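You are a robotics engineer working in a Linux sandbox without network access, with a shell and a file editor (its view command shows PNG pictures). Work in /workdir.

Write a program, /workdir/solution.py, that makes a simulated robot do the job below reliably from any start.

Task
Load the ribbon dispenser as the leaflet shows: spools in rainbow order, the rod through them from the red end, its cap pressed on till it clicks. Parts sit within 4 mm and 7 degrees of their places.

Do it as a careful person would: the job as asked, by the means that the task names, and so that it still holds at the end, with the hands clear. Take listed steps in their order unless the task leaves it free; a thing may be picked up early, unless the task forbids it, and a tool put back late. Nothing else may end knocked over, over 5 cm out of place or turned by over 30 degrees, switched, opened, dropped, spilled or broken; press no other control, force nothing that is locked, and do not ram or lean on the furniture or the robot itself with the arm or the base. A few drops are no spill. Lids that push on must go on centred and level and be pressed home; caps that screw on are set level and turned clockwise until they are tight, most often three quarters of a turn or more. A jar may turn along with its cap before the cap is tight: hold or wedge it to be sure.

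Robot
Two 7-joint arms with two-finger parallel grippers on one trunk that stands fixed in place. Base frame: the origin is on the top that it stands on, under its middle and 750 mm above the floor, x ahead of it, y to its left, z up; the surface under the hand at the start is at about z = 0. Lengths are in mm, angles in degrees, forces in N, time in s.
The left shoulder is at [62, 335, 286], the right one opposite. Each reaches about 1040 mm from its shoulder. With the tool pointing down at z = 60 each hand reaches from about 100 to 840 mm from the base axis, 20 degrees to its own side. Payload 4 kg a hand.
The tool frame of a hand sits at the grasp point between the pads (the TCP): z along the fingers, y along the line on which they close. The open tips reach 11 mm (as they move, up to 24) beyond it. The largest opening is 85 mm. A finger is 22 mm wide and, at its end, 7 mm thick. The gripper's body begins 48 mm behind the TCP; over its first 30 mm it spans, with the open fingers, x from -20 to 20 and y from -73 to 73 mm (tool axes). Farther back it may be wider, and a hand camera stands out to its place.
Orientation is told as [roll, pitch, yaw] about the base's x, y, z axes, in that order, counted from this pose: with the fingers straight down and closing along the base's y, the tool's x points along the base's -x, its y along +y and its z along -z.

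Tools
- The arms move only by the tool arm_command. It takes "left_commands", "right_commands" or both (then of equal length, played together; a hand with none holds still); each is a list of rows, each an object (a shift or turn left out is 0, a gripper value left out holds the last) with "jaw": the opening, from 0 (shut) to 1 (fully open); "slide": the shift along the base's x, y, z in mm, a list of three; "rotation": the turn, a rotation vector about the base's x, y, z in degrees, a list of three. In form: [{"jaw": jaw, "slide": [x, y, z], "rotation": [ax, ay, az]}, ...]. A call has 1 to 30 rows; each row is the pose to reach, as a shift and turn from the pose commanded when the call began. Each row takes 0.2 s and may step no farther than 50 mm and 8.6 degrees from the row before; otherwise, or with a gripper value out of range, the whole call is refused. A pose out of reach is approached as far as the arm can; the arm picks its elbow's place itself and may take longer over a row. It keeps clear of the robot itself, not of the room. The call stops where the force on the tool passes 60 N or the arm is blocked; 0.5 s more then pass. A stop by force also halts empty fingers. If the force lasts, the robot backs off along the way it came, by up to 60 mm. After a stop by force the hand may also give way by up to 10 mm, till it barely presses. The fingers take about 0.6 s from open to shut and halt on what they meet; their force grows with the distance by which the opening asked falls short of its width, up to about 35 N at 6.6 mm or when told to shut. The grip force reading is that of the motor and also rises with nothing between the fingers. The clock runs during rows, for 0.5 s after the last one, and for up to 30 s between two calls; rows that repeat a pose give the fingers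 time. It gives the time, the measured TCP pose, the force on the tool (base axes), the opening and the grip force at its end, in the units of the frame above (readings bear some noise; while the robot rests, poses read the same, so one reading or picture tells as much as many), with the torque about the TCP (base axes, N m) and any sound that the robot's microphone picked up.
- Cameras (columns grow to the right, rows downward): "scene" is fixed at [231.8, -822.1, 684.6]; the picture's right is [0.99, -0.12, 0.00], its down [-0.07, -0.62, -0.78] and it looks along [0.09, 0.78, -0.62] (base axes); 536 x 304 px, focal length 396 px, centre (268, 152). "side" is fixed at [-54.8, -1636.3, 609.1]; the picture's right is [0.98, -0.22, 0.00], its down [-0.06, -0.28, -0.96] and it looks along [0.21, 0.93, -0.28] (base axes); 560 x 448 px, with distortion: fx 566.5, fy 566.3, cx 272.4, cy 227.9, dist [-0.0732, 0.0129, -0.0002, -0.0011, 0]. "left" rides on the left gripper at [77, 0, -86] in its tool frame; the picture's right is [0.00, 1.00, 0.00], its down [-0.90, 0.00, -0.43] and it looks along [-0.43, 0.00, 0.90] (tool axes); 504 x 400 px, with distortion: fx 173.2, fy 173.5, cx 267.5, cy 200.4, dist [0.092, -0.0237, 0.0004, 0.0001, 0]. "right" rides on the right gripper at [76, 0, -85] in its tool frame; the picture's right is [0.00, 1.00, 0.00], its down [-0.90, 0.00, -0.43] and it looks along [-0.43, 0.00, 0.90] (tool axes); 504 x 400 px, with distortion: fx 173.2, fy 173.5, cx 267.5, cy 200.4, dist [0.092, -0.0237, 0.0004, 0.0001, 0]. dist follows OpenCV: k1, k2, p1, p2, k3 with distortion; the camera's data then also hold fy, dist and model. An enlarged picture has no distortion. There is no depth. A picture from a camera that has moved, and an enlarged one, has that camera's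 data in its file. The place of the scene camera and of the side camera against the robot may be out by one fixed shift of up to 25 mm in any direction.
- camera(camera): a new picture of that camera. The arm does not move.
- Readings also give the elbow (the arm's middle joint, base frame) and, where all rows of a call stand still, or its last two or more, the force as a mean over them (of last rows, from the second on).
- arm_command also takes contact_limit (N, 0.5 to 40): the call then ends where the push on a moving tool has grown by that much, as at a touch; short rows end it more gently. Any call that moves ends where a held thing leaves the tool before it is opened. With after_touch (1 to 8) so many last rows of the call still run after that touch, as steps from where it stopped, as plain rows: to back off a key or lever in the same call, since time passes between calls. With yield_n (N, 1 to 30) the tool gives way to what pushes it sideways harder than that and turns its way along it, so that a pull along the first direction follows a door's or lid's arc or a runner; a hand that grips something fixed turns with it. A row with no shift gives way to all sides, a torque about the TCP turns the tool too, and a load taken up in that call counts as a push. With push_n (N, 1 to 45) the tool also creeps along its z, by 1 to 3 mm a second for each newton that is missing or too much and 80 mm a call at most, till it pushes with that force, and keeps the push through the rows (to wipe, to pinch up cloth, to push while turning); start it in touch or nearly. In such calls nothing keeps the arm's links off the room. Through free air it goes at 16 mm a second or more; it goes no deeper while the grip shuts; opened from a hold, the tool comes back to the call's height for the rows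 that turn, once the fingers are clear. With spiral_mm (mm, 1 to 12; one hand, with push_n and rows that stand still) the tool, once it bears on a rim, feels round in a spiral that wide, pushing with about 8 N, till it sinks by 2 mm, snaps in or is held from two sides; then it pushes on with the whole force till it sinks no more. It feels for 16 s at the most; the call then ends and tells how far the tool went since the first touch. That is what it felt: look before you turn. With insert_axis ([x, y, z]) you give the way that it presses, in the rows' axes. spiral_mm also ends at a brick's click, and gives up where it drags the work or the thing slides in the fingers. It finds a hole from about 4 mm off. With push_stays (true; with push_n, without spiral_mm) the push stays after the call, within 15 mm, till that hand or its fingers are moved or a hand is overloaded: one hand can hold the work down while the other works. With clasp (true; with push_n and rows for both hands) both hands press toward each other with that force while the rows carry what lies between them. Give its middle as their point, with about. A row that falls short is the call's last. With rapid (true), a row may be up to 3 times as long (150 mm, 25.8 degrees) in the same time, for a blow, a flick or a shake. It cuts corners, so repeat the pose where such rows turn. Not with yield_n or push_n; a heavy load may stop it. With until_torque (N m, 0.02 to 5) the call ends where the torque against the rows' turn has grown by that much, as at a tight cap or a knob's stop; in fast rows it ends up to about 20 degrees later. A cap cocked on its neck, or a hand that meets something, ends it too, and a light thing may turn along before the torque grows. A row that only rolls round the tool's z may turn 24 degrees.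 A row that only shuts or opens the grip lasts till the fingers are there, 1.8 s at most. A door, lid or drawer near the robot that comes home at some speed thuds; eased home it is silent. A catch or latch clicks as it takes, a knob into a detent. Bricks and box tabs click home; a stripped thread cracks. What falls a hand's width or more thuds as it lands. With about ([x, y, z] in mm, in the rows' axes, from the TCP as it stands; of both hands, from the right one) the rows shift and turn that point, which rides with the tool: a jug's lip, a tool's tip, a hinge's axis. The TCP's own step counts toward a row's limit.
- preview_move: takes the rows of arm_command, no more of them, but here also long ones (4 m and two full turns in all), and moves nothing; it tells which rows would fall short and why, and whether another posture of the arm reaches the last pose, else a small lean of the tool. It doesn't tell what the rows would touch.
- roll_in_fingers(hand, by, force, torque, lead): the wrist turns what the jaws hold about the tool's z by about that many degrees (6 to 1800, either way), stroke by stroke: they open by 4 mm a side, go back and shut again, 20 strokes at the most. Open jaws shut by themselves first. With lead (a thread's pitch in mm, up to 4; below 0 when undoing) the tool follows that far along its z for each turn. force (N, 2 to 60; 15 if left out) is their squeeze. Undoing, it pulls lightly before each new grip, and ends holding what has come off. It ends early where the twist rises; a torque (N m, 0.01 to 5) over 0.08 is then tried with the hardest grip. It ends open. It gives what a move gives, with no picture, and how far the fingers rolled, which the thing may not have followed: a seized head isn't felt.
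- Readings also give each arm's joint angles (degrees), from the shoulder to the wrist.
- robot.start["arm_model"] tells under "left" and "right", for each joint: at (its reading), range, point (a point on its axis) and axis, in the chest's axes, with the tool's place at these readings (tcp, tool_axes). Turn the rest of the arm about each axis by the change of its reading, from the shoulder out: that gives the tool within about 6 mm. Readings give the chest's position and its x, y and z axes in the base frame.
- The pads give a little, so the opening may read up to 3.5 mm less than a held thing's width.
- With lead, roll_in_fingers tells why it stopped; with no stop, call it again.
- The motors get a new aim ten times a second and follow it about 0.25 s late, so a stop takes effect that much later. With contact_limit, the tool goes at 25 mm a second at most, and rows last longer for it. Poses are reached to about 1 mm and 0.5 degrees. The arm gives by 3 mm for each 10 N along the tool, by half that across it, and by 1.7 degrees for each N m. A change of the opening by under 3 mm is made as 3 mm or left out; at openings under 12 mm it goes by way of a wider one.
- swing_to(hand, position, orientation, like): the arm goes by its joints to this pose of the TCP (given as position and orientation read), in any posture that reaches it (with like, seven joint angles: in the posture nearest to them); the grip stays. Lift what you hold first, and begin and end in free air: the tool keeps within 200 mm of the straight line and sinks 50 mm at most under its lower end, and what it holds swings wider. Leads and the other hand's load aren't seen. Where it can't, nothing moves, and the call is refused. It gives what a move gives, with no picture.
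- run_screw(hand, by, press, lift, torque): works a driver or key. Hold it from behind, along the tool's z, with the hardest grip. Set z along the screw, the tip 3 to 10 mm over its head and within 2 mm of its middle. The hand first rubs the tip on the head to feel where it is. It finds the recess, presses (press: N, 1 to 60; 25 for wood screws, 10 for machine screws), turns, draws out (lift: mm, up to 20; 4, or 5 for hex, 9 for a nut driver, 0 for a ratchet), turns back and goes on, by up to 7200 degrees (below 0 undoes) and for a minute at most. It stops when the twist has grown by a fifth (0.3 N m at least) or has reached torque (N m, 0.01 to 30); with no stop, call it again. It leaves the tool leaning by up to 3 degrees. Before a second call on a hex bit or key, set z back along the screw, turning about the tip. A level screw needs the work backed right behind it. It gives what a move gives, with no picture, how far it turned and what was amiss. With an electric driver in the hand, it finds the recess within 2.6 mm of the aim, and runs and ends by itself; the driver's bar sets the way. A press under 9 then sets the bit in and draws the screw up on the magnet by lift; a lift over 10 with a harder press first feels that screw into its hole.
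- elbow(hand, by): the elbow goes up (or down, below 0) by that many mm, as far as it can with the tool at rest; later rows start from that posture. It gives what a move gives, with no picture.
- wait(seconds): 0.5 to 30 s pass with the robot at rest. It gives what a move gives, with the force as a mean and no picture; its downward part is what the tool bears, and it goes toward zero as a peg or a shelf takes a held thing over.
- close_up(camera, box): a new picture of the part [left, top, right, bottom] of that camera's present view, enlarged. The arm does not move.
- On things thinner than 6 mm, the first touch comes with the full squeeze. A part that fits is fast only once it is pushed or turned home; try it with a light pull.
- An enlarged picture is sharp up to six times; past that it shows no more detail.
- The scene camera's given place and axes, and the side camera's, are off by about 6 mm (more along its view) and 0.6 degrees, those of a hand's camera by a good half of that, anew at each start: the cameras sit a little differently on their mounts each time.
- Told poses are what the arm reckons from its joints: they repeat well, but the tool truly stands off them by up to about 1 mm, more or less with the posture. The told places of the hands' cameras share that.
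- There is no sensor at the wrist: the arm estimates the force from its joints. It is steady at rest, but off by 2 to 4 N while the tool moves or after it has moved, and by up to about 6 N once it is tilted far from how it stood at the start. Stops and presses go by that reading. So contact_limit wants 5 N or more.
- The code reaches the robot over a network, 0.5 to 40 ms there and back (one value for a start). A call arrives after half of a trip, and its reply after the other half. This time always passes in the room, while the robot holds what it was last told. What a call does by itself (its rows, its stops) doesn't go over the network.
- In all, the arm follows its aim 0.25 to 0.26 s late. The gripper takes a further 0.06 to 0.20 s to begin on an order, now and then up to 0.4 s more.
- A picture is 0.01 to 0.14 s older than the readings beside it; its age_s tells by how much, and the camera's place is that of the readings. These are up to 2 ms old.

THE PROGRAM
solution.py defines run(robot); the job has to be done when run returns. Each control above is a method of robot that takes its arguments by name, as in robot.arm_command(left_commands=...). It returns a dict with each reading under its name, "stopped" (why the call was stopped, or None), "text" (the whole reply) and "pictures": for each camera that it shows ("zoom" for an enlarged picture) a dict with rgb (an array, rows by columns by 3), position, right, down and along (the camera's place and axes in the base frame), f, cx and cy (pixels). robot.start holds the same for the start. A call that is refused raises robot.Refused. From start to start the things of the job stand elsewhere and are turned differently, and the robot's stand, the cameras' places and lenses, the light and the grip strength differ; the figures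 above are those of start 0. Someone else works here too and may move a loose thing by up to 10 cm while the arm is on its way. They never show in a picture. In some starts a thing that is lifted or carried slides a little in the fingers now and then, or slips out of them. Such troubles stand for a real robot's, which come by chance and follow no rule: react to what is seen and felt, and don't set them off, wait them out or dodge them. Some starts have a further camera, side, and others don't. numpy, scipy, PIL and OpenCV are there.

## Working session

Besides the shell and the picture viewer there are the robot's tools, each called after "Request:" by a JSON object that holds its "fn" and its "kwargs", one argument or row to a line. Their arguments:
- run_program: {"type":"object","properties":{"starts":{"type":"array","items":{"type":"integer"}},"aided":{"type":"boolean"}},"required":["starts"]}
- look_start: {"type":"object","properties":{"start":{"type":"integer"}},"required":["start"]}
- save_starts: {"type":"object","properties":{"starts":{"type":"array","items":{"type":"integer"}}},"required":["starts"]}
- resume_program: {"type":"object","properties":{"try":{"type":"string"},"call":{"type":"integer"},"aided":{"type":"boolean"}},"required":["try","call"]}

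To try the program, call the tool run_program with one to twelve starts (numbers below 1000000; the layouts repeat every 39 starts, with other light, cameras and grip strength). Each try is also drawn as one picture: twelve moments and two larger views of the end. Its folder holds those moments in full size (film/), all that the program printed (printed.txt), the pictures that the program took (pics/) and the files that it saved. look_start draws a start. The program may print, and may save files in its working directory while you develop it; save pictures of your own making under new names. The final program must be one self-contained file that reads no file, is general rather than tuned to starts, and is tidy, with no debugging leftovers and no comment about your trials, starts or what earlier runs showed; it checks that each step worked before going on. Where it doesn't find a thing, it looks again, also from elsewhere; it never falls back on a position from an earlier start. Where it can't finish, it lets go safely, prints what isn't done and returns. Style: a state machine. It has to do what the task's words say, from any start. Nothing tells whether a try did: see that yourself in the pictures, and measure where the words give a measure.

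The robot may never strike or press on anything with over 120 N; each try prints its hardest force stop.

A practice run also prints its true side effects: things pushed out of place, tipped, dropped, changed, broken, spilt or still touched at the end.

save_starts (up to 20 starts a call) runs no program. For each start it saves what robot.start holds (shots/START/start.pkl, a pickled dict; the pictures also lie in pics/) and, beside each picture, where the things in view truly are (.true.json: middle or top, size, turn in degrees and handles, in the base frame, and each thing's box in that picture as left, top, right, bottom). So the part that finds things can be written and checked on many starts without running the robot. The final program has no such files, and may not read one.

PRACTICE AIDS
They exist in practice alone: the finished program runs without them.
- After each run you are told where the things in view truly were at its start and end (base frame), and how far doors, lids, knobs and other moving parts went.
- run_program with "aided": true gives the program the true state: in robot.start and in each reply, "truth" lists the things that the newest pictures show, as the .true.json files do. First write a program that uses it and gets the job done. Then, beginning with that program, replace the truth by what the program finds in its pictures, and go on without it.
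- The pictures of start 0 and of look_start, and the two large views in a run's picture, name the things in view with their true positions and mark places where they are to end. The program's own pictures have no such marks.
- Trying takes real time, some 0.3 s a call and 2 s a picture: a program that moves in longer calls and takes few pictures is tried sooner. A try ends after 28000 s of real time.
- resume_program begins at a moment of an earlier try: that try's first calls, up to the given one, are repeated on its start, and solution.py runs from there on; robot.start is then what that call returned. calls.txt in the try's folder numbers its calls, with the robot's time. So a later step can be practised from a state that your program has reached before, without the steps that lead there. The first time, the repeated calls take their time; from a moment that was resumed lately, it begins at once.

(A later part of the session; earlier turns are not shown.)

```bash
cd /workdir && cat src/g_tactics.py src/d_arms.py
```

```text
# --------------------------------------------------------- grasps and routes

STEPS = (*RAINBOW, "rod", "cap")
WIDTHS = {"dispenser": 80.0, "rod": 24.0, "cap": 24.0, **dict.fromkeys(RAINBOW, 50.0)}
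OPEN_BY, LOOSEN_BY = 20.0, 12.0  # how much wider than a thing the jaws take it and leave it
HOVER, HIGHEST_RISE = 65.0, 13.0
EASY, HARD = 7.0, 24.0  # costs; past the latter, a part or the dispenser is better moved first
ROD_TRAVEL = ROD_TIP - KNOB_HALF + 20  # from just before the first hole to its home
ROD_STAGES = (240, 210, 175, 140, 110, 80, 55, 32, 10, -1.5)
CAP_TRAVEL = 30.0
GIVE = 0.7  # mm for each newton by which two arms give when they press on one another

Grasp = namedtuple("Grasp", "load cost")


def round_grasp(name, tilt, side, past_axis, past_middle, cost, sense=1):
    """A grasp across a round thing, by fingers that are tilted so far from its axis.

    Their tips reach so far past its axis and past its middle. The side puts the camera
    towards the nearer end or away from it; the sense tells which end is the nearer.
    """
    sin, cos, tip = np.sin(np.radians(tilt)), np.cos(np.radians(tilt)), finger_reach(WIDTHS[name])
    axis, across = np.array([side * sin, 0, -cos]), np.array([side * cos, 0, sin])
    centre = ((tip * sin + FINGER_HALF * abs(cos) - past_axis) * across
              - (tip * cos + FINGER_HALF * sin - past_middle) * axis)
    return Grasp(Thing(name, aimed(centre, sense * axis, Y)), cost)


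def dispenser_grasp(along, lean, sense):
    """A grasp across the dispenser's width, so far from its middle, with a leaning hand."""
    rotation = turn(lean * Y) @ turn(90 * (1 - sense) * Z) @ TOOL_DOWN
    tips = np.array([along, 0, 11 + FINGER_HALF * abs(rotation[2, 0])])
    tool = make_pose(tips - finger_reach(WIDTHS["dispenser"]) * rotation[:, 2], rotation)
    return Grasp(Thing("dispenser", np.linalg.inv(tool)), (along / 30) ** 2 + abs(lean) / 15)


@lru_cache(maxsize=None)
def grasps(name):
    if name == "dispenser":
        return [dispenser_grasp(*way) for way in product((0, -35, 35), (0, -25, 25), (1, -1))]
    if name == "rod":
        return [round_grasp(name, tilt, side, 10, past_middle, cost + (side < 0), -1)
                for tilt, past_middle, cost in ((90, 8, 0), (60, 8, 0), (105, 2, 3))
                for side in (1, -1)]
    if name == "cap":
        return [round_grasp(name, tilt, side, past_axis, 7.5, cost, sense)
                for tilt, side, past_axis, cost, sense in
                ((45, 1, 17, 0, 1), (60, 1, 17, 1, 1), (30, 1, 17, 1, 1), (45, -1, 17, 4, 1),
                 (45, 1, 10, 11, 1), (75, 1, 10, 12, 1), (45, 1, 10, 11, -1), (45, -1, 10, 12, -1))]
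    return [round_grasp(name, tilt, side, past_axis, 9.3, cost) for tilt, side, past_axis, cost in
            ((60, 1, 11.7, 0), (45, 1, 11.7, 1), (45, -1, 11.7, 4), (30, -1, 11.7, 5),
             (90, 1, 9, 6), (60, 1, 6.5, 8))]


@lru_cache(maxsize=None)
def makeshifts(name):
    """Groups of further grasps, for getting a part out of a tight place and laying it down anew."""
    if name == "rod":
        return [[round_grasp(name, tilt, side, 10, 4, 0, -1) for tilt in (45, 75, 120) for side in (1, -1)]]
    senses, past_axis = ((1, -1), 10) if name == "cap" else ((1,), 6.5)
    depth = finger_reach(24) - past_axis
    return [[round_grasp(name, tilt, side, past_axis, past_middle, 3 - past_middle / 3, sense)
             for tilt, side, past_middle, sense in product(range(0, 91, 30), (1, -1), (9.3, 4), senses)],
            [Grasp(Thing(name, aimed(depth * Z, sense * Y)), 2) for sense in senses]]


def width_of(load):
    """How wide a load is between the fingers, which may hold a spool by its faces."""
    return 2 * SPOOL_HALF if load.name in RAINBOW and abs(load.axis[1]) > 0.7 else WIDTHS[load.name]


def jaws(load, wider):
    """The balls of a hand that is shut on a load, and of the same hand opened."""
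    fingers = hand_filling(width_of(load) + 3)
    return np.vstack([fingers[fingers[:, 3] < 15], hand_filling(min(width_of(load) + wider, FULL_GAP))])


def holds(load, pose, slant):
    """Tool poses, with costs, that put a round load at a pose with jaws so nearly level."""
    found = []
    for sense in (1, -1)[:1 + (load.name in RAINBOW)]:
        level = aimed(pose[:3, 3], sense * pose[:3, 2], np.cross(Z, pose[:3, 2]) + 0.005 * X)
        for roll in range(0, 360, 15):
            tool = level @ make_pose(rotation=turn(roll * Z)) @ np.linalg.inv(load.pose)
            askew = abs(angle(tool[:3, 1], Z) - 90)
            if askew < slant and tool[2, 2] < -0.2:
                found.append((tool, (askew / 22) ** 2))
    return found


def upward(tool):
    """The steepest way out from between the jaws."""
    return unit(Z - tool[:3, 1] * tool[2, 1])


def tool_for(tool, load, pose):
    """The tool's pose that takes its load to a pose, a round load with the least turn."""
    if load.name != "dispenser":
        now = tool @ load.pose
        back = load.name in RAINBOW and now[:3, 2] @ pose[:3, 2] < 0
        pose = aimed(pose[:3, 3], pose[:3, 2] * (-1 if back else 1), now[:3, 0])
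    return pose @ np.linalg.inv(load.pose)


def crossing(arm, pose):
    """The cost of working so far over on the other arm's side, where it fences that arm in."""
    own, other = (np.linalg.norm(pose[:2, 3] - side.chain.shoulder[:2]) for side in (arm, arm.other))
    return max(own - other - 100, 0) / 20


def resting(name, spot):
    """The poses in which a part may be laid on the table at a spot, the steadiest first."""
    if name == "rod":
        return [aimed(spot + 12 * Z, axis, Z) for axis in circle(1, -8 / ROD_TIP, 12)]
    half, ways = (CAP_HALF, 2) if name == "cap" else (SPOOL_HALF, 1)
    return ([aimed(spot + half * Z, up) for up in (Z, -Z)[:ways]]
            + [aimed(spot + radius_of(name) * Z, axis) for axis in circle(1, 0, 8)[:4 * ways]])


class Tactics:
    """Works out by which routes the arms can take each part and bring it home."""

    def __init__(self, room, arms):
        self.room, self.arms, self.planner = room, arms, Planner(room, arms)

    def home(self, name):
        return self.room.things["dispenser"].pose @ HOMES[name]

    def picks(self, arm, ways, pose):
        """Options for taking, or leaving, a part at a pose by one of these grasps."""
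        name = ways[0].load.name
        routes = [route_by(tool, HOVER * upward(tool), 0, cost=cost + way.cost, load=way.load)
                  for way in ways for tool, cost in holds(way.load, pose, 35 if name == "rod" else 10)]
        return self.planner.options(arm, routes, jaws(ways[0].load, OPEN_BY), self.room.others(name))

    def release_rise(self, tool, load):
        """How far above its seat a spool is let go.

        The fingers have to stay over the walls, and too high to pinch the next spool.
        """
        hand = placed_balls(tool, jaws(load, LOOSEN_BY))
        pads = local(self.room.things["dispenser"].pose, placed(tool, lattice(
            (-FINGER_HALF, FINGER_HALF), (0,), finger_reach(width_of(load)) - np.arange(30))))
        floors = np.where(np.abs(pads[:, 0]) > END_INSIDE - 0.5, SEAT_HEIGHT + 12, 0)
        for seat in self.room.fitted.values():
            floors[np.abs(pads[:, 0] - seat[0, 3]) < SPOOL_HALF + 1.5] = SEAT_HEIGHT + 4
        return max(5.0, WALL_HEIGHT + 4 - (hand[:, 2] - hand[:, 3]).min(), *(floors - pads[:, 2]))

    def seatings(self, arm, load):
        routes = []
        for tool, cost in holds(load, self.home(load.name), 10):
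            rise = self.release_rise(tool, load)
            if rise < HIGHEST_RISE:
                routes.append(route_by(tool, HOVER * Z, rise * Z, cost=cost, load=load))
        return self.planner.options(arm, routes, jaws(load, LOOSEN_BY), self.room.others(load.name))

    def rod_fits(self, pose, *ignored):
        rod = placed_balls(pose, ROD.filling)[None]
        return self.room.gaps(rod, self.room.others("rod", *ignored), MAST)[:, 1:].min() > 2

    def threadings(self, arm, load):
        home = self.home("rod")
        back = -ROD_TRAVEL * home[:3, 2]
        routes = [route_by(tool, back + 45 * Z, back, 0, HOVER * upward(tool),
                           cost=cost + crossing(arm, shifted(home, back)), load=load)
                  for tool, cost in holds(load, home, 50)
                  if self.rod_fits(shifted(home, back), "dispenser")]
        return self.planner.options(arm, routes, jaws(load, OPEN_BY), self.room.others("rod"))

    def pressings(self, arm, load, other_balls=None):
        home = self.home("cap")
        back = CAP_TRAVEL * home[:3, 2]
        extra = crossing(arm, home) + crossing(arm.other, self.home("rod"))
        routes = [route_by(tool, back + HOVER * Z, back, 0, cost=cost + extra, load=load)
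                  for tool, cost in holds(load, home, 50)]
        return self.planner.options(arm, routes, jaws(load, OPEN_BY),
                                    self.room.others("cap", "rod"), other_balls)

    def cappings(self, arm, load):
        """Pairs of options, for pressing the cap on and for holding the knob meanwhile."""
        pairs = []
        if self.pressings(arm, load):
            for brace in self.picks(arm.other, grasps("rod"), self.home("rod"))[::4]:
                postures = np.array([brace.posture, brace.last])
                body = arm.other.body(postures, jaws(brace.route.load, OPEN_BY)).reshape(-1, 4)
                pairs += [(press._replace(cost=press.cost + brace.cost), brace)
                          for press in self.pressings(arm, load, body)[:1]]
                if len(pairs) == 3:
                    break
        return sorted(pairs, key=lambda pair: pair[0].cost)

    def fittings(self, arm, load):
        if load.name == "cap":
            return [press for press, _ in self.cappings(arm, load)]
        return self.threadings(arm, load) if load.name == "rod" else self.seatings(arm, load)

    def fetchings(self, name):
        """Options for taking a part; those that cannot bring it home in one go cost more."""
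        options, pose = [], self.room.things[name].pose
        for arm, ways in product(self.arms, makeshifts(name)):
            options += dearer(self.picks(arm, ways, pose), 2 * HARD)
        for arm, grasp in product(self.arms, grasps(name)):
            picks = self.picks(arm, [grasp], pose)
            if picks:
                fittings = self.fittings(arm, grasp.load)
                for pick in picks:
                    onward = [fit.cost + travel(pick.posture, fit.posture) for fit in fittings]
                    options += dearer([pick], min([*onward, HARD + EASY]))
        return best_first(options)

    def free_spots(self):
        """Places with room round them, the nearest to the middle of the arms' reach first."""
        spots = lattice(range(120, 640, 65), range(-390, 391, 65), (0,))
        gaps = self.room.gaps(np.pad(spots + 20 * Z, ((0, 0), (0, 1)))[:, None], self.room.others(), MAST)
        spots = spots[(gaps[:, 1:].min(axis=1) >= 50) & self.room.on_table(spots)]
        return spots[np.argsort(np.linalg.norm(spots - 330 * X, axis=1))]

    def set_downs(self, arm, for_good=False):
        """Options for laying a load down, if need be where it can be taken anew and fitted."""
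        name, best, least = arm.load.name, [], np.inf
        takers = [(taker, [Grasp(grasp.load, grasp.cost + fit.cost) for grasp in grasps(name)
                           for fit in self.fittings(taker, grasp.load)[:1]])
                  for taker in self.arms if not for_good]
        enough = EASY + min((way.cost for _, ways in takers for way in ways), default=np.inf)
        rows = zip(*(resting(name, spot) for spot in self.free_spots()[:16]))
        poses = [pose for row in rows for pose in row if name != "rod" or self.rod_fits(pose)]
        for drop in (1, 8, 18):
            for rank, pose in enumerate(poses):
                options = self.picks(arm, [Grasp(arm.load, 0)], shifted(pose, drop * Z))
                onward = min((pick.cost for taker, ways in takers if options and ways
                              for pick in self.picks(taker, ways, pose)), default=10 * HARD)
                if options and onward < least:
                    best, least = options, onward
                if least < enough + rank / 5:
                    break
            if best:
                break
        return best

    def effort(self, site, steps):
        """The cost of doing these steps with the dispenser at a site; infinite if one can't be done."""
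        future, total = Tactics(self.room.imagined(), self.arms), 0.0
        future.room.put("dispenser", site)
        for name in steps:
            least = np.inf
            for grasp, arm in product(grasps(name), self.arms):
                if least > EASY:
                    options = dearer(future.fittings(arm, grasp.load), grasp.cost)
                    least = min([least, *(option.cost for option in options)])
            total += least
            if np.isinf(total):
                break
            future.room.fit(name, HOMES[name])
        return total

    def sites(self):
        """Free places for the dispenser: near, and with both ends in easy reach, first."""
        now = self.room.things["dispenser"].pose
        spots, yaws = lattice(range(150, 601, 25), range(-300, 301, 25), (0,)), np.arange(-90, 91, 15)
        sites = np.concatenate([make_pose(spots, turn(yaw * Z) @ now[:3, :3]) for yaw in yaws])
        space = np.vstack([DISPENSER.filling, balls(lattice((-160, 160, 190), (0,), (60,)), 35),
                           balls(lattice(range(-420, -160, 30), (0,), (50,)), 10)])
        gaps = self.room.gaps(placed_balls(sites, space),
                              self.room.others("dispenser", *self.room.fitted),
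                              np.vstack([MAST, *(arm.chain.column for arm in self.arms)]))
        ends = placed(sites, [-400 * X, -135 * X, 150 * X])
        strain = [(((np.linalg.norm(ends[..., :2] - np.array(
            [arm.chain.shoulder, arm.chain.shoulder, arm.other.chain.shoulder])[:, :2], axis=2)
            - 480) / 200) ** 4).sum(axis=1) for arm in self.arms]
        costs = (np.min(strain, axis=0) + np.linalg.norm(sites[:, :3, 3] - now[:3, 3], axis=1) / 80
                 + np.abs(yaws).repeat(len(spots)) / 40 + np.exp(-gaps[:, 1:] / 25).sum(axis=1))
        free = (gaps[:, 1:].min(axis=1) > 8) & self.room.on_table(sites[:, :3, 3])
        return sites[free][np.argsort(costs[free])]

    def carryings(self, site):
        """Options for taking the dispenser by its width and carrying it level to a site."""
        now, options = self.room.things["dispenser"].pose, []
        things = self.room.others("dispenser", *self.room.fitted)
        for lift in (15 * Z, 50 * Z):
            way = [now, shifted(now, lift), shifted(site, lift), site]
            stops = stops_along([Route(way, 0, None)], 14)[0]
            gaps = self.room.gaps(placed_balls(stops, DISPENSER.filling), things,
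                                  np.vstack([MAST, *(arm.chain.column for arm in self.arms)]))
            if np.all(gaps >= np.minimum(np.minimum(gaps[0], gaps[-1]) - 3, 8)):
                way = np.array([shifted(now, HOVER * Z), *way, shifted(site, HOVER * Z)])
                routes = [Route(way @ np.linalg.inv(grasp.load.pose), grasp.cost, grasp.load)
                          for grasp in grasps("dispenser")]
                for arm in self.arms:
                    options += self.planner.options(arm, routes, hand_filling(FULL_GAP), things)
                break
        return best_first(options)

    def relocations(self, steps, effort):
        """Options for carrying the dispenser to where the steps take less than this effort."""
        tried, options = [self.room.things["dispenser"].pose], []
        for site in self.sites():
            if all(distance(site, other) + 3 * angle(site[:3, 0], other[:3, 0]) > 60 for other in tried):
                tried.append(site)
                carryings = self.carryings(site)
                there = self.effort(site, steps) if carryings else np.inf
                if there < effort:
                    options += dearer(carryings[:5], 2 * there + len(tried) / 4)
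                if len(tried) > (25 if options else 50) or (options and there < EASY * len(steps)):
                    break
        return best_first(options)


# ---------------------------------------------------------------------- arms

TOOL_DOWN = np.diag([-1.0, 1.0, -1.0])
FULL_GAP, FINGER_HALF = 85.0, 11.0
MAST = np.vstack([balls(lattice((0,), (0,), (20, 60, 100)), 48),
                  balls(lattice((-90, -45, 0, 15), (0,), (130,)), 42),
                  balls(135 * Z + np.outer(range(40, 760, 40), (-0.255, 0, 0.967)), 28),
                  balls((-190, 0, 880), 130)])


def finger_reach(gap):
    """How far the fingertips stand beyond the TCP at an opening."""
    return np.sqrt(57.5 ** 2 - (gap / 2 - 5.5) ** 2) - 33


@lru_cache(maxsize=None)
def hand_balls(gap):
    """Balls that fill the fingers, the gripper, its camera and the wrist, in the tool frame."""
    half, tip = gap / 2, finger_reach(gap)
    knuckle = np.array([0, half + 8, tip - 43])
    finger = np.vstack([
        balls(lattice((-8, 0, 8), (half + 3.3,), tip - np.array([3, 10, 18, 27])), 3.6),
        balls(lattice((-2, 2), (half + 7,), tip - np.array([12, 21, 30])), 6.5),
        balls(np.linspace((0, half + 22, tip - 48), (0, 45 + half / 3, -78), 3), 15),
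        balls(lattice((-9, 9), (0,), (0,)) + knuckle, 10), balls((0, 30, -75), 21)])
    body = np.vstack([balls(lattice((0,), (-10, 10), (-70,)), 23), balls((0, 0, -105), 39),
                      balls(lattice((0,), (0,), range(-135, -320, -35)), 46),
                      balls(lattice((83,), (-8, 8), (-99,)), 23), balls((55, 0, -115), 18),
                      balls(lattice((58,), (-25, 0, 25), (-154,)), 29),
                      balls(lattice((-38,), (0,), (-92, -112)), 20)])
    return np.vstack([finger, finger * (1, -1, 1, 1), body])


def placed_balls(pose, filling):
    centres = placed(pose, filling[:, :3])
    return np.concatenate([centres, np.broadcast_to(filling[:, 3:], (*centres.shape[:-1], 1))], -1)


def ball_gaps(sets, others):
    """For each set of balls, the gap to the nearest of the other balls."""
    flat = sets.reshape(-1, 4)
    gaps = [(cdist(batch[:, :3], others[:, :3]) - others[:, 3]).min(axis=1) - batch[:, 3]
            for batch in np.array_split(flat, len(flat) * len(others) // 100_000 + 1)]
    return np.concatenate(gaps).reshape(len(sets), -1).min(axis=1)


class Chain:
    """The kinematics of one arm, for stacks of postures."""

    def __init__(self, model, chest):
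        self.told, self.limits = np.array(model["at"]), np.array(model["range"]).T
        self.points = placed(chest, [*model["point"], model["tcp"]])
        self.axes = unit(np.array(model["axis"]) @ chest[:3, :3].T)
        self.tool = Rotation.from_matrix(chest[:3, :3] @ np.array(model["tool_axes"]).T).as_matrix()
        (pose,), (joints,), (axes,) = self.forward(np.zeros((1, 7)))
        self.signs, self.upright = np.sign(axes[:, 1] + axes[:, 2]), pose[:3, :3]
        self.shoulder = np.array([*joints[0, :2], joints[1, 2]])
        self.lengths = np.diff([*joints[1::2, 2], pose[2, 3]])
        self.column = balls(np.linspace(self.shoulder * (1, 1, 0.05), self.shoulder, 8), 50)

    def forward(self, postures):
        """The tool's poses, and the joints' places and axes."""
        change = np.radians(postures - self.told)[..., None, None]
        rotation = np.tile(np.eye(3), (len(postures), 1, 1))
        point, joints, axes = np.tile(self.points[0], (len(postures), 1)), [], []
        for j, axis in enumerate(self.axes):
            joints.append(point)
            axes.append(rotation @ axis)
            cross = np.cross(np.eye(3), axis)
            rotation = rotation @ (np.eye(3) + np.sin(change[:, j]) * cross
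                                   + (1 - np.cos(change[:, j])) * (cross @ cross))
            point = point + rotation @ (self.points[j + 1] - self.points[j])
        return make_pose(point, rotation @ self.tool), np.stack(joints, 1), np.stack(axes, 1)

    def follow(self, postures, poses, steps=4):
        """The nearest postures that give the poses, and which of them get there."""
        for _ in range(steps):
            now, joints, axes = self.forward(postures)
            twist = np.cross(now[:, :3, :3], poses[:, :3, :3], axis=1).sum(axis=2) / 2
            miss = np.hstack([(poses - now)[:, :3, 3] / 300, twist])
            effect = np.concatenate([np.cross(axes, now[:, None, :3, 3] - joints) / 300, axes], 2)
            square = effect.transpose(0, 2, 1) @ effect + 1e-3 * np.eye(6)
            postures = postures + np.degrees(effect @ np.linalg.solve(square, miss[..., None]))[..., 0]
        return postures, np.linalg.norm(miss, axis=1) < 0.01

    def solve(self, poses):
        """Postures for the poses: their pose's index, their elbow's swivel, their angles."""
        upper, fore, hand = self.lengths
        swivels = np.arange(-80, 81, 20)
        index, swivel = np.repeat(np.arange(len(poses)), len(swivels)), np.tile(swivels, len(poses))
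        reach = poses[index, :3, 3] - hand * poses[index, :3, 2] - self.shoulder
        span = np.linalg.norm(reach, axis=1, keepdims=True).clip(upper - fore + 1, upper + fore - 1)
        along = (upper ** 2 - fore ** 2 + span ** 2) / (2 * span)
        side = unit(np.cross(Z, reach))
        lean = np.radians(swivel)[:, None]
        out = np.cos(lean) * np.cross(unit(reach), side) + np.sin(lean) * side
        first = unit(along * unit(reach) + np.sqrt(upper ** 2 - along ** 2) * out)
        second = unit(reach - upper * first)
        hinge = unit(np.cross(first, second))
        frames = [np.stack([np.cross(hinge, z), hinge, z], axis=2) for z in (first, second)]
        wrist = frames[1].transpose(0, 2, 1) @ poses[index, :3, :3] @ self.upright.T
        bend = np.degrees(np.arccos((first * second).sum(axis=1, keepdims=True).clip(-1, 1)))
        postures = np.vstack([np.hstack([a, bend, b]) for a, b in
                              product(self.ball_joint(frames[0]), self.ball_joint(wrist))])
        postures = (postures * self.signs + 180) % 360 - 180
        fit = self.leeway(postures).min(axis=1) > 3
        return np.tile(index, 4)[fit], np.tile(swivel, 4)[fit], postures[fit]

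    @staticmethod
    def ball_joint(r):
        """Both sets of turns about z, y and z that make each rotation."""
        turns = np.degrees(np.column_stack([np.arctan2(r[:, 1, 2], r[:, 0, 2]),
                                            np.arccos(r[:, 2, 2].clip(-1, 1)),
                                            np.arctan2(r[:, 2, 1], -r[:, 2, 0])]))
        return turns, turns * (1, -1, 1) + (180, 0, 180)

    def leeway(self, postures):
        return np.minimum(postures - self.limits[0], self.limits[1] - postures)

    def link_balls(self, joints):
        """Balls along the upper arm and the forearm."""
        share = np.linspace(0, 1, 8)[1:, None]
        centres = np.concatenate([joints[:, a, None] * (1 - share) + joints[:, b, None] * share
                                  for a, b in ((1, 3), (3, 5))], axis=1)
        return np.concatenate([centres, np.full((*centres.shape[:2], 1), 52.0)], axis=2)


class Arm:
    """One arm: its readings, what it holds, and its plain moves."""

    def __init__(self, robot, name):
        self.robot, self.name, self.other, self.lens = robot, name, None, Lens()
        start = robot.start
        chest = make_pose(start["chest position"], np.array(start["chest axes"]).T)
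        self.chain = Chain(start["arm_model"][name], chest)
        self.read(start)
        self.mount = np.linalg.inv(self.pose) @ camera_pose(start["pictures"][name])
        self.load = None   # the held thing, with its pose in the tool frame
        self.claim = None  # the balls of the space that it needs while it may not be sent away

    def read(self, reply):
        tilt = Rotation.from_euler("xyz", reply[f"{self.name}_orientation"], degrees=True)
        self.pose = make_pose(reply[f"{self.name}_position"], tilt.as_matrix() @ TOOL_DOWN)
        self.posture = np.array(reply[f"{self.name}_joint angles"], float)
        self.force = np.array(reply[f"{self.name}_force"], float)
        self.gap = float(np.clip(reply[f"{self.name}_finger_gap"], 0, FULL_GAP))

    def take_in(self, reply):
        self.read(reply)
        self.other.read(reply)
        return reply

    @property
    def carried(self):
        return Thing(self.load.name, self.pose @ self.load.pose)

    def hold(self, pose):
        """Notes where the load is now."""
        self.load = Thing(self.load.name, np.linalg.inv(self.pose) @ pose)

    def filling(self):
        """The balls of the hand and of its load, in the tool frame."""
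        return hand_filling(self.gap, self.load)

    def body(self, postures=None, filling=None):
        """The balls of the links and the hand, for each posture."""
        poses, joints, _ = self.chain.forward(self.posture[None] if postures is None else postures)
        hands = placed_balls(poses, self.filling() if filling is None else filling)
        return np.concatenate([self.chain.link_balls(joints), hands], axis=1)

    def command(self, rows, **limits):
        return self.take_in(self.robot.arm_command(**{f"{self.name}_commands": rows}, **limits))

    def glide(self, pose, step=30.0, **limits):
        """Moves the tool straight to a pose and returns the reply."""
        shift, twist = difference(self.pose, pose)
        count = int(min(max(np.linalg.norm(shift) / step, np.linalg.norm(twist) / 6), 28)) + 1
        shares = [*(np.arange(count) + 1) / count, 1.0]
        return self.command([{"slide": (shift * share).tolist(), "rotation": (twist * share).tolist()}
                             for share in shares], **limits)

    def move(self, *poses, **limits):
        """Moves the tool straight to each pose in turn; it is not meant to touch anything."""
        for pose in poses:
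            stopped = self.glide(pose, **limits)["stopped"]
            if stopped or distance(self.pose, pose) > 8:
                raise Setback(stopped or f"the {self.name} hand fell short")

    def set_gap(self, gap):
        self.command([{"jaw": float(np.clip(gap / FULL_GAP, 0, 1))}] * 2)

    def swing(self, posture):
        pose = self.chain.forward(posture[None])[0][0]
        tilt = Rotation.from_matrix(pose[:3, :3] @ TOOL_DOWN).as_euler("xyz", degrees=True)
        return self.take_in(self.robot.swing_to(hand=self.name, position=pose[:3, 3].tolist(),
                                                orientation=tilt.tolist(), like=posture.tolist()))


def hand_filling(gap, load=None):
    hand = hand_balls(round(gap))
    return hand if load is None else np.vstack([hand, placed_balls(load.pose, load.shape.filling)])
```

```bash
cd /workdir && cat src/f_eyes.py
```

```text
# ------------------------------------------------------------------- looking

# A spool's top seen along a ray of a hand camera; a mark names one spool at one place.
Sighting = namedtuple("Sighting", "camera told ray mark error")

# A camera may be rolled about a line of sight, and is tipped so that its fingers,
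# which begin at this slope below its axis, keep out of the view.
ROLLS = make_pose(np.zeros((8, 3)), turn(np.outer(range(0, 360, 45), Z)) @ turn(-12 * X))
FINGERS_SLOPE = 0.16


def sight_lines(tilts, count=8):
    """Lines of sight from all round, tilted so far from straight down."""
    return [np.sin(tilt) * out - np.cos(tilt) * Z for tilt in np.radians(tilts)
            for out in circle(1, 0, count if tilt else 1)]


def looking_along(views, point, line):
    """Makes those views cheaper that see a point along a line."""
    sights = [unit((view.route.poses[0] @ view.arm.mount)[:3, 3] - point) for view in views]
    return best_first(view._replace(cost=view.cost - 14 * abs(sight @ line))
                      for view, sight in zip(views, sights))


class Eyes:
    """Takes pictures with the hand cameras and keeps the room up to date from them."""

    def __init__(self, robot, room, arms, planner):
        self.robot, self.room, self.arms, self.planner = robot, room, arms, planner
        self.first, self.album, self.sightings, self.moves = {}, [], [], Counter()
        self.searched = np.zeros(room.CELLS, bool)
        self.label_votes = 0.0
        self.confirmed = set()  # the things that the newest picture has shown
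        feet = np.vstack([MAST[:7, :3], *(arm.chain.shoulder + circle(90, 0) for arm in arms),
                          *(arm.body()[0, :10, :3] for arm in arms)])
        room.clear(inside_hull(feet, room.spots, 50))
        for name in ("scene", "left", "right"):
            lens = next((arm.lens for arm in arms if arm.name == name), Lens())
            self.first[name] = Picture(robot.start["pictures"][name], lens, self.robot_balls())
            self.first[name].balance()
            self.map_ground(self.first[name])

    def robot_balls(self):
        parts = [np.vstack([arm.chain.column, arm.body(filling=hand_filling(arm.gap))[0]])
                 for arm in self.arms]
        return np.vstack([MAST, *parts])

    def covers(self, *names):
        """The things that may hide the named ones, held things included."""
        held = [arm.carried for arm in self.arms if arm.load and arm.load.name not in names]
        return self.room.others("rod rest", *names) + held

    def close_up(self, arm, points, border=15.0):
        """An enlarged picture of the points, with a border of so many mm round them."""
        view = copy(self.first[arm.name])
        view.told = arm.pose @ arm.mount
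        pixels = view.project(points)
        ahead = pixels[:, 0] > -1e4
        if not ahead.any():
            raise Setback(f"the {arm.name} camera looks the wrong way")
        pixels = pixels[ahead].clip(0, view.size)
        middle = (pixels.min(axis=0) + pixels.max(axis=0)) / 2
        half = np.ptp(pixels, axis=0) / 2 + border * view.scale(points[ahead].mean(axis=0))
        half = np.maximum(half, max(36, 0.6 * half.max()))
        box = np.concatenate([(middle - half).clip(0), np.minimum(middle + half, view.size)])
        data = self.robot.close_up(camera=arm.name, box=box.round().tolist())["pictures"]["zoom"]
        return Picture(data, arm.lens, self.robot_balls())

    def views(self, arms, points, lines, distances, covers=()):
        """Options from which a camera has the points in clear view along one of the lines."""
        options = []
        for arm in arms:
            sight = np.linalg.inv(arm.mount)
            robot = np.vstack([MAST, arm.chain.column, arm.other.chain.column])
            if arm.other.claim is not None:
                robot = np.vstack([robot, arm.other.body(filling=hand_filling(arm.other.gap))[0]])
            routes = []
            for line, (rank, away) in product(lines, enumerate(distances)):
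                eye = points.mean(axis=0) - away * line
                rays = balls(np.linspace(points, eye, 30)[2:].reshape(-1, 3), 0)
                if ball_gaps(rays[None], robot) > 0 and not any(
                        cover.hides(eye, points).any() for cover in covers):
                    routes += [route_by(camera @ sight, cost=0.5 * rank + self.staleness(camera))
                               for camera in aimed(eye, line, Z) @ ROLLS
                               if np.all(local(camera, points) @ (0, 1, -FINGERS_SLOPE) < 0)]
            options += self.planner.options(arm, routes, arm.filling(), self.room.others())
        return best_first(options)

    def staleness(self, camera):
        """How much a view repeats the last ones."""
        changes = [np.linalg.norm(difference(picture.told, camera), axis=1) for picture in self.album]
        return sum(3 * np.exp(-shift / 400 - twist / 40) for shift, twist in changes)

    def look_from(self, options):
        """Goes to the best of the views and looks; returns the arm and its picture."""
        arm = self.planner.reach(options).arm
        return arm, self.look(arm)

    def look(self, arm):
        data = self.robot.camera(camera=arm.name)["pictures"][arm.name]
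        picture = Picture(data, arm.lens, self.robot_balls())
        self.notice(picture)
        return picture

    def notice(self, picture):
        """Checks the known things against a picture and seeks the others in it."""
        self.album, self.confirmed = [*self.album[-5:], picture], set()
        held = [arm.load.name for arm in self.arms if arm.load]
        for name, follow, seek in (("dispenser", self.follow_dispenser, self.seek_dispenser),
                                   ("rod", self.follow_rod, self.seek_rod),
                                   *((name, self.follow_part, self.seek_part)
                                     for name in (*RAINBOW, "cap"))):
            if self.room.knows(name):
                follow(name, picture)
            if not self.room.knows(name) and name not in held:
                seek(name, picture)
        if "rod rest" in self.room.things and "leaflet" not in self.room.things:
            self.seek_leaflet()
        self.map_ground(picture)
        self.calibrate()

    def confirm(self, name, pose):
        self.room.put(name, pose)
        self.confirmed.add(name)

    def explore(self, near):
        """Looks at ground near a point that has not been searched; tells whether any was left."""
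        spots = self.room.spots
        reach = np.min([np.linalg.norm(spots - arm.chain.shoulder, axis=2) for arm in self.arms], 0)
        for _ in range(8):
            left = ~self.searched & (reach < 930) & (self.room.margin(spots)[1] > -15)
            left &= spots[..., 0] > -60
            worth = left * (ndimage.gaussian_filter(left * 1.0, 5)
                            * np.exp(-np.linalg.norm(spots - near, axis=2) / 150))
            if not left.any():
                break
            spot = spots[np.unravel_index(worth.argmax(), worth.shape)]
            self.searched |= np.linalg.norm(spots - spot, axis=2) < 70
            views = self.views(self.arms, spot[None] + 30 * Z, sight_lines((0, 20, 40)), (300, 240, 380),
                               [thing for thing in self.room.others() if thing.name == "leaflet"])
            if views:
                self.look_from(views)
                return True
        return False

    def lose(self, name):
        """Starts a new search; the earlier pictures are out of date."""
        self.room.lose(name)
        self.searched[:] = False
        self.album = self.album[-1:]

    def map_ground(self, picture):
        spots = self.room.spots
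        seen = picture.shows(spots.reshape(-1, 3), self.covers()).reshape(self.room.CELLS)
        self.room.clear(seen & is_wood(picture.sample(picture.tones, spots)))
        if any(picture.lens is arm.lens for arm in self.arms):
            offset = picture.eye - spots
            self.searched |= seen & (offset[..., 2] / (offset ** 2).sum(axis=2) > 1 / 650)

    def on_free_ground(self, point):
        return self.room.margin(point)[1] > -15 and not any(
            thing.distances(point[None])[0] < 0 for thing in self.room.others()
            if thing.name == "leaflet")

    @staticmethod
    def in_good_view(picture, thing, covers):
        """Whether a long thing is near and shows its outline; the dispenser, also across it."""
        _, normals, (motion,) = traced(picture, thing, freedoms([thing.pose[:3, 0]]), covers)
        across = (np.abs((motion * normals).sum(axis=1)) > 0.25).sum()
        return (len(normals) > 80 and (across > 40 or thing.name == "rod")
                and np.linalg.norm(picture.eye - thing.position) < 480)

    # The spools and the cap

    def follow_part(self, name, picture):
        thing, covers = self.room.things[name], self.covers(name)
        share = colour_share(picture, thing, covers, glare=True)
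        if share is None or picture.scale(thing.position) < 0.3 or name in self.room.fitted:
            return
        fit = fit_outline([picture], name, thing.pose, freedoms([8 * X, 8 * Y]), covers)
        if miscoloured(picture, Thing(name, fit.pose), covers):
            self.lose(name)
        elif fit.quality > (0.42 if stands_out(picture, name, fit, covers) else 0.55):
            self.confirm(name, fit.pose)
            self.note_sighting(picture, name, fit)
        elif share < 0.45 and picture.shows(placed(thing.pose, thing.shape.corners)).all():
            self.lose(name)

    def seek_part(self, name, picture):
        covers, best = self.covers(name), None
        if name in self.room.lost and self.room.knows("dispenser") and self.at_home(picture, name):
            self.room.fit(name, HOMES[name])
            return
        for pixel in blobs(picture, name):
            point = picture.on_level(pixel, 20)[0]
            if self.on_free_ground(point) and picture.scale(point) > 0.25:
                fit = self.identify(name, picture, pixel, covers, thorough=name in self.room.lost)
                if fit and (best is None or fit.quality > best.quality):
                    best = fit
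        if best:
            self.moves[name] += 1
            self.confirm(name, best.pose)
            self.note_sighting(picture, name, best)
            if self.room.knows("dispenser") and self.near_home(name, best.pose):
                self.room.fit(name, HOMES[name])

    def identify(self, name, picture, pixel, covers, thorough):
        """The best fit of a spool or the cap at a pixel, if there is a good one."""
        heights = [height for height in (28, 42, 58, 75) if thorough and any(
            thing.distances(picture.on_level(pixel, height))[0] < 26 for thing in covers
            if thing.name != "leaflet")]
        poses, fits = resting_poses(picture, name, pixel, heights)[:None if thorough else 1], []
        if heights and name in RAINBOW and "dispenser" in self.room.things:
            slots = self.room.things["dispenser"].pose @ np.array([HOMES[spool] for spool in RAINBOW])
            slot = slots[np.linalg.norm(picture.project(slots[:, :3, 3]) - pixel, axis=1).argmin()]
            poses.insert(0, (slot, freedoms([3 * slot[:3, 2]])))
        for pose, twists in poses:
            fit = fit_outline([picture], name, pose, twists, covers)
            taken = any(cover.distances(fit.pose[None, :3, 3])[0] < 8 for cover in covers
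                        if cover.name in (*RAINBOW, "cap"))
            if (fit.count > 30 and not taken and stands_out(picture, name, fit, covers)
                    and not miscoloured(picture, Thing(name, fit.pose), covers)):
                fits.append(fit._replace(quality=fit.quality + 0.02 * (1 - len(twists))))
                if fit.quality > 0.85:
                    break
        best = max(fits, key=lambda fit: fit.quality, default=None)
        return best if best and best.quality > 0.45 else None

    def examine(self, arm, name):
        """Tells from an enlarged picture how a spool or the cap lies after it was lost."""
        thing = self.room.things[name]
        picture = self.close_up(arm, placed(thing.pose, thing.shape.corners), 20)
        pixel = picture.project(thing.position)
        fit = self.identify(name, picture, pixel, self.covers(name), thorough=True)
        if fit:
            self.confirm(name, fit.pose)

    def note_sighting(self, picture, name, fit):
        top = fit.pose[:3, 3] + SPOOL_HALF * Z
        offset = picture.eye - top
        away = np.linalg.norm(offset)
        if (name in RAINBOW and on_table(Thing(name, fit.pose)) and fit.quality > 0.6
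                and offset[2] > 0.55 * away):
            camera = [arm.lens for arm in self.arms].index(picture.lens)
            self.sightings.append(Sighting(camera, picture.told, unit(local(picture.pose(), top)),
                                           f"{name} {self.moves[name]}",
                                           0.4 + 0.002 * away ** 2 / offset[2]))

    def calibrate(self):
        """Finds how the hand cameras sit, such that all sightings of each spool agree."""
        if len(self.sightings) < 6:
            return
        cameras, told, rays, marks, errors = map(np.array, zip(*self.sightings))
        marks = np.unique(marks, return_inverse=True)[1]
        blend = (marks == marks[:, None]) / errors ** 2
        blend /= blend.sum(axis=1, keepdims=True)

        def misses(values):
            offsets = values.reshape(2, 6)[cameras]
            poses = told @ make_pose(offsets[:, :3], turn(offsets[:, 3:]))
            eyes, lines = poses[:, :3, 3], (poses[:, :3, :3] @ rays[..., None])[..., 0]
            tops = (eyes + lines * (2 * SPOOL_HALF - eyes[:, 2:]) / lines[:, 2:])[:, :2]
            return np.concatenate([((tops - blend @ tops) / errors[:, None]).ravel(),
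                                   values / np.tile(np.repeat((2.5, 0.3), 3), 2)])

        start = np.concatenate([arm.lens.offset for arm in self.arms])
        offsets = least_squares(misses, start, loss="soft_l1", max_nfev=8).x.reshape(2, 6)
        for arm, offset in zip(self.arms, offsets):
            arm.lens.offset = offset

    def measure_load(self, arm, picture):
        """Measures how a spool or the cap lies in the fingers of the picture's own hand.

        Its distance from the camera can be told only as far as its face is in view.
        """
        jaw, sight = arm.pose[:3, 1], unit(arm.carried.position - picture.eye)
        depth = max(abs(sight @ arm.carried.axis) ** 2, 0.2) * sight
        self.measure(arm, [picture], None, lambda slack: freedoms(
            [4 * slack * np.cross(jaw, sight), 1.5 * jaw, 4 * slack * depth], [7 * slack * jaw]))

    @staticmethod
    def measure(arm, pictures, covers, twists):
        """Fits an arm's load close to where it should be, and with more slack in case it has slid."""
        close, loose = (fit_outline(pictures, arm.load.name, arm.carried.pose, twists(slack), covers)
                        for slack in (1, 3.5))
        best = loose if loose.quality > close.quality + 0.08 else close
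        if best.quality < 0.45:
            raise Setback("the part cannot be made out in the fingers")
        arm.hold(best.pose)

    def near_home(self, name, pose):
        home = self.room.things["dispenser"].pose @ HOMES[name]
        askew = angle(pose[:3, 2], home[:3, 2])
        return distance(pose, home) < 6 and min(askew, 180 - askew) < 11

    def rides_high(self, picture, name):
        """Whether a fitted spool's colour shows above the outline that it has in its slot."""
        spool = self.room.things[name]
        points = placed(shifted(spool.pose, PERCH * Z), SPOOL.paint)
        points = points[picture.shows(points, self.covers(name))
                        & ~spool.hides(picture.eye, 2 * points - picture.eye, -3.5)]
        return len(points) >= 12 and has_colour(picture.sample(picture.tones, points), name).mean() > 0.5

    def at_home(self, picture, name):
        """Whether a spool is down in its slot, or the cap on the rod; None if it is out of view."""
        home, covers = self.room.things["dispenser"].pose @ HOMES[name], self.covers(name)
        share = colour_share(picture, Thing(name, home), covers)
        if share is None or picture.scale(home[:3, 3]) < 0.45:
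            return None
        twists = freedoms([4 * home[:3, 2], 2 * home[:3, 1], 3 * Z], 4 * home[:3, :2].T)
        fit = fit_outline([picture], name, home, twists, covers)
        if fit.count < 25:
            return None
        return bool(fit.quality > 0.33 and share > 0.4 and self.near_home(name, fit.pose))

    # The dispenser

    def refer(self, picture):
        """Corrects a picture's camera pose such that it shows the dispenser where it is known."""
        pose = self.room.things["dispenser"].pose
        fit = fit_outline([picture], "dispenser", pose,
                          freedoms(3 * np.eye(3), [0.3 * X, 0.3 * Y, 0.7 * Z]), self.covers("dispenser"))
        if fit.quality < 0.55:
            self.lose("dispenser")
            raise Setback("the dispenser cannot be made out")
        picture.correction = pose @ np.linalg.inv(fit.pose) @ picture.correction
        return picture

    def follow_dispenser(self, name, picture):
        thing, covers = self.room.things[name], self.covers(name)
        if not self.in_good_view(picture, thing, covers):
            return
        twists = freedoms([15 * thing.pose[:3, 0], 8 * thing.pose[:3, 1]], [3 * Z])
        fit = fit_outline([picture], name, thing.pose, twists, covers)
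        rivals = [fit_outline([picture], name, shifted(fit.pose, fit.pose[:3, 0] * x),
                              freedoms([X, Y], [Z]), covers, search=False)
                  for x in DIVIDERS if x]
        doubt = max(rival.quality * min(rival.count / max(fit.count, 1), 1) for rival in rivals)
        if fit.quality > max(0.3, doubt - 0.03):
            self.confirm(name, fit.pose)
            self.read_label([picture])
        else:
            self.lose(name)

    def seek_dispenser(self, name, _picture):
        covers = self.covers(name, *self.room.fitted)
        fits = [fit_outline(self.album, name, pose, freedoms([14 * X, 14 * Y], [5 * Z]), covers)
                for score, pose in best_places(name, pale_wood_view(self.album, 28, covers))
                if score > 0.1 and self.on_free_ground(pose[:3, 3])]
        best = max(fits, key=lambda fit: fit.quality, default=None)
        if best and best.quality > (0.3 if self.room.fitted else 0.42) and best.count > 150 and any(
                self.in_good_view(picture, Thing(name, best.pose), covers) for picture in self.album):
            before = self.room.things.get(name)
            back = before is not None and before.pose[:3, 0] @ best.pose[:3, 0] < 0
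            self.room.put(name, best.pose @ make_pose(rotation=turn(180 * back * Z)))
            self.label_votes = 0.0
            self.read_label(self.album)

    def read_label(self, pictures):
        """Turns the dispenser's frame round if its label shows on the other side."""
        pose = self.room.things["dispenser"].pose
        self.label_votes += label_evidence(pictures, pose, self.covers("dispenser"))
        if self.label_votes < 0 and not self.room.fitted:
            self.room.put("dispenser", pose @ make_pose(rotation=turn(180 * Z)))
            self.label_votes *= -1

    # The rod, its rest and the leaflet

    def fit_rod(self, pictures, pose, slack=1.0):
        """Fits the rod where it lies; its quality is the worse of the shaft's and the knob's."""
        covers, along, across = self.covers("rod"), pose[:3, 2], unit(np.cross(Z, pose[:3, 2]))
        fit = fit_outline(pictures, "rod", pose,
                          freedoms([12 * slack * along, 6 * slack * across], [2 * slack * Z]), covers)
        knob = fit_outline(pictures, "knob", fit.pose, freedoms([3 * along, 2 * across]), covers)
        return fit._replace(quality=min(fit.quality, knob.quality + 0.1))

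    def measure_held_rod(self, arm, pictures):
        """Measures how the rod lies in one hand's fingers from the other hand's pictures."""
        along, across = arm.carried.axis, arm.pose[:3, 1]
        up = np.cross(along, across)
        self.measure(arm, pictures, self.covers("rod"), lambda slack: freedoms(
            [4 * slack * along, 1.5 * across, 2 * slack * up], [3 * slack * across, 1.2 * up]))

    def follow_rod(self, name, picture):
        """Follows the rod; once it is threaded, only its knob is left to go by."""
        thing, covers = self.room.things[name], self.covers(name)
        knob_in_view = picture.shows(placed(thing.pose, KNOB.corners), covers).mean()
        if self.room.travel_left(thing) is not None:
            if knob_in_view < 0.85 or picture.scale(thing.position) < 0.7 or "dispenser" not in self.confirmed:
                return
            twists = freedoms([6 * thing.axis, 2 * unit(np.cross(Z, thing.axis))])
            fit = fit_outline([picture], "knob", thing.pose, twists, covers)
        elif (knob_in_view > 0.7 and picture.scale(thing.position) > 0.4
              and self.in_good_view(picture, thing, covers)):
            fit = self.fit_rod([picture], thing.pose)
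        else:
            return
        if fit.quality > 0.25:
            self.confirm_rod(fit.pose)
        elif picture.scale(thing.position) > 0.7:
            self.lose(name)

    def confirm_rod(self, pose):
        """Notes the rod's place, and whether it is at home or on its rest."""
        self.confirm("rod", pose)
        left = self.room.travel_left(self.room.things["rod"])
        if left is not None and left < 8:
            self.room.fit("rod", np.linalg.inv(self.room.things["dispenser"].pose) @ pose)
        elif abs(pose[2, 3] - ROD_REST_HEIGHT) < 0.1:
            middle = placed(pose, [REST_FROM_KNOB * Z])[0] * (1, 1, 0)
            self.room.put("rod rest", aimed(middle, Z, pose[:3, 2]))

    def seek_rod(self, name, picture):
        """Seeks the rod on its rest; once it was lost, also on the table and in the dispenser.

        It then takes two pictures to tell at which height it lies. The dispenser has to be
        known, since its walls look like the rod.
        """
        if not self.room.knows("dispenser"):
            return
        covers, fits, lost = self.covers(name), [], name in self.room.lost
        for knob, tip in ((ROD_REST_HEIGHT,) * 2, (12, 4))[:1 + lost]:
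            view = pale_wood_view(self.album, (knob + tip) / 2, covers)
            for score, pose in best_places(name, view):
                if score > 0.2 and self.on_free_ground(pose[:3, 3]):
                    axis = pose[:3, 0] * ROD_TIP + (tip - knob) * Z
                    fits.append(self.fit_rod(self.album, aimed(pose[:3, 3] + knob * Z, axis, Z), 1.8))
        if lost:
            fits = [fit for fit in fits if parallax(self.album, fit.pose[:3, 3], covers) > 15]
        if lost and "dispenser" in self.confirmed:
            home = self.room.things["dispenser"].pose @ HOMES[name]
            fits += [self.fit_rod([picture], shifted(home, -left * home[:3, 2]), 0.7)
                     for left in range(0, 160, 14)]
        best = max(fits, key=lambda fit: fit.quality, default=None)
        if best and best.quality > 0.42:
            self.confirm_rod(best.pose)

    def seek_leaflet(self):
        """Looks for the leaflet on either side of the rod's rest."""
        for side in (0, 180):
            pose = self.room.things["rod rest"].pose @ make_pose(rotation=turn(side * Z))
            pose = shifted(pose, 100 * pose[:3, 1])
            fit = fit_outline(self.album, "leaflet", pose, freedoms([40 * X, 40 * Y], [4 * Z]))
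            face = placed(fit.pose, lattice(range(-180, 181, 20), (0,), (0,))
                          + 0.1 * np.array([0, LEAFLET_LEAN, LEAFLET_HEIGHT]))
            tones = np.vstack([picture.sample(picture.tones, face[picture.shows(face)])
                               for picture in self.album])
            if fit.quality > 0.55 and fit.count > 70 and is_wood(tones).mean() < 0.3:
                self.room.put("leaflet", fit.pose)
```

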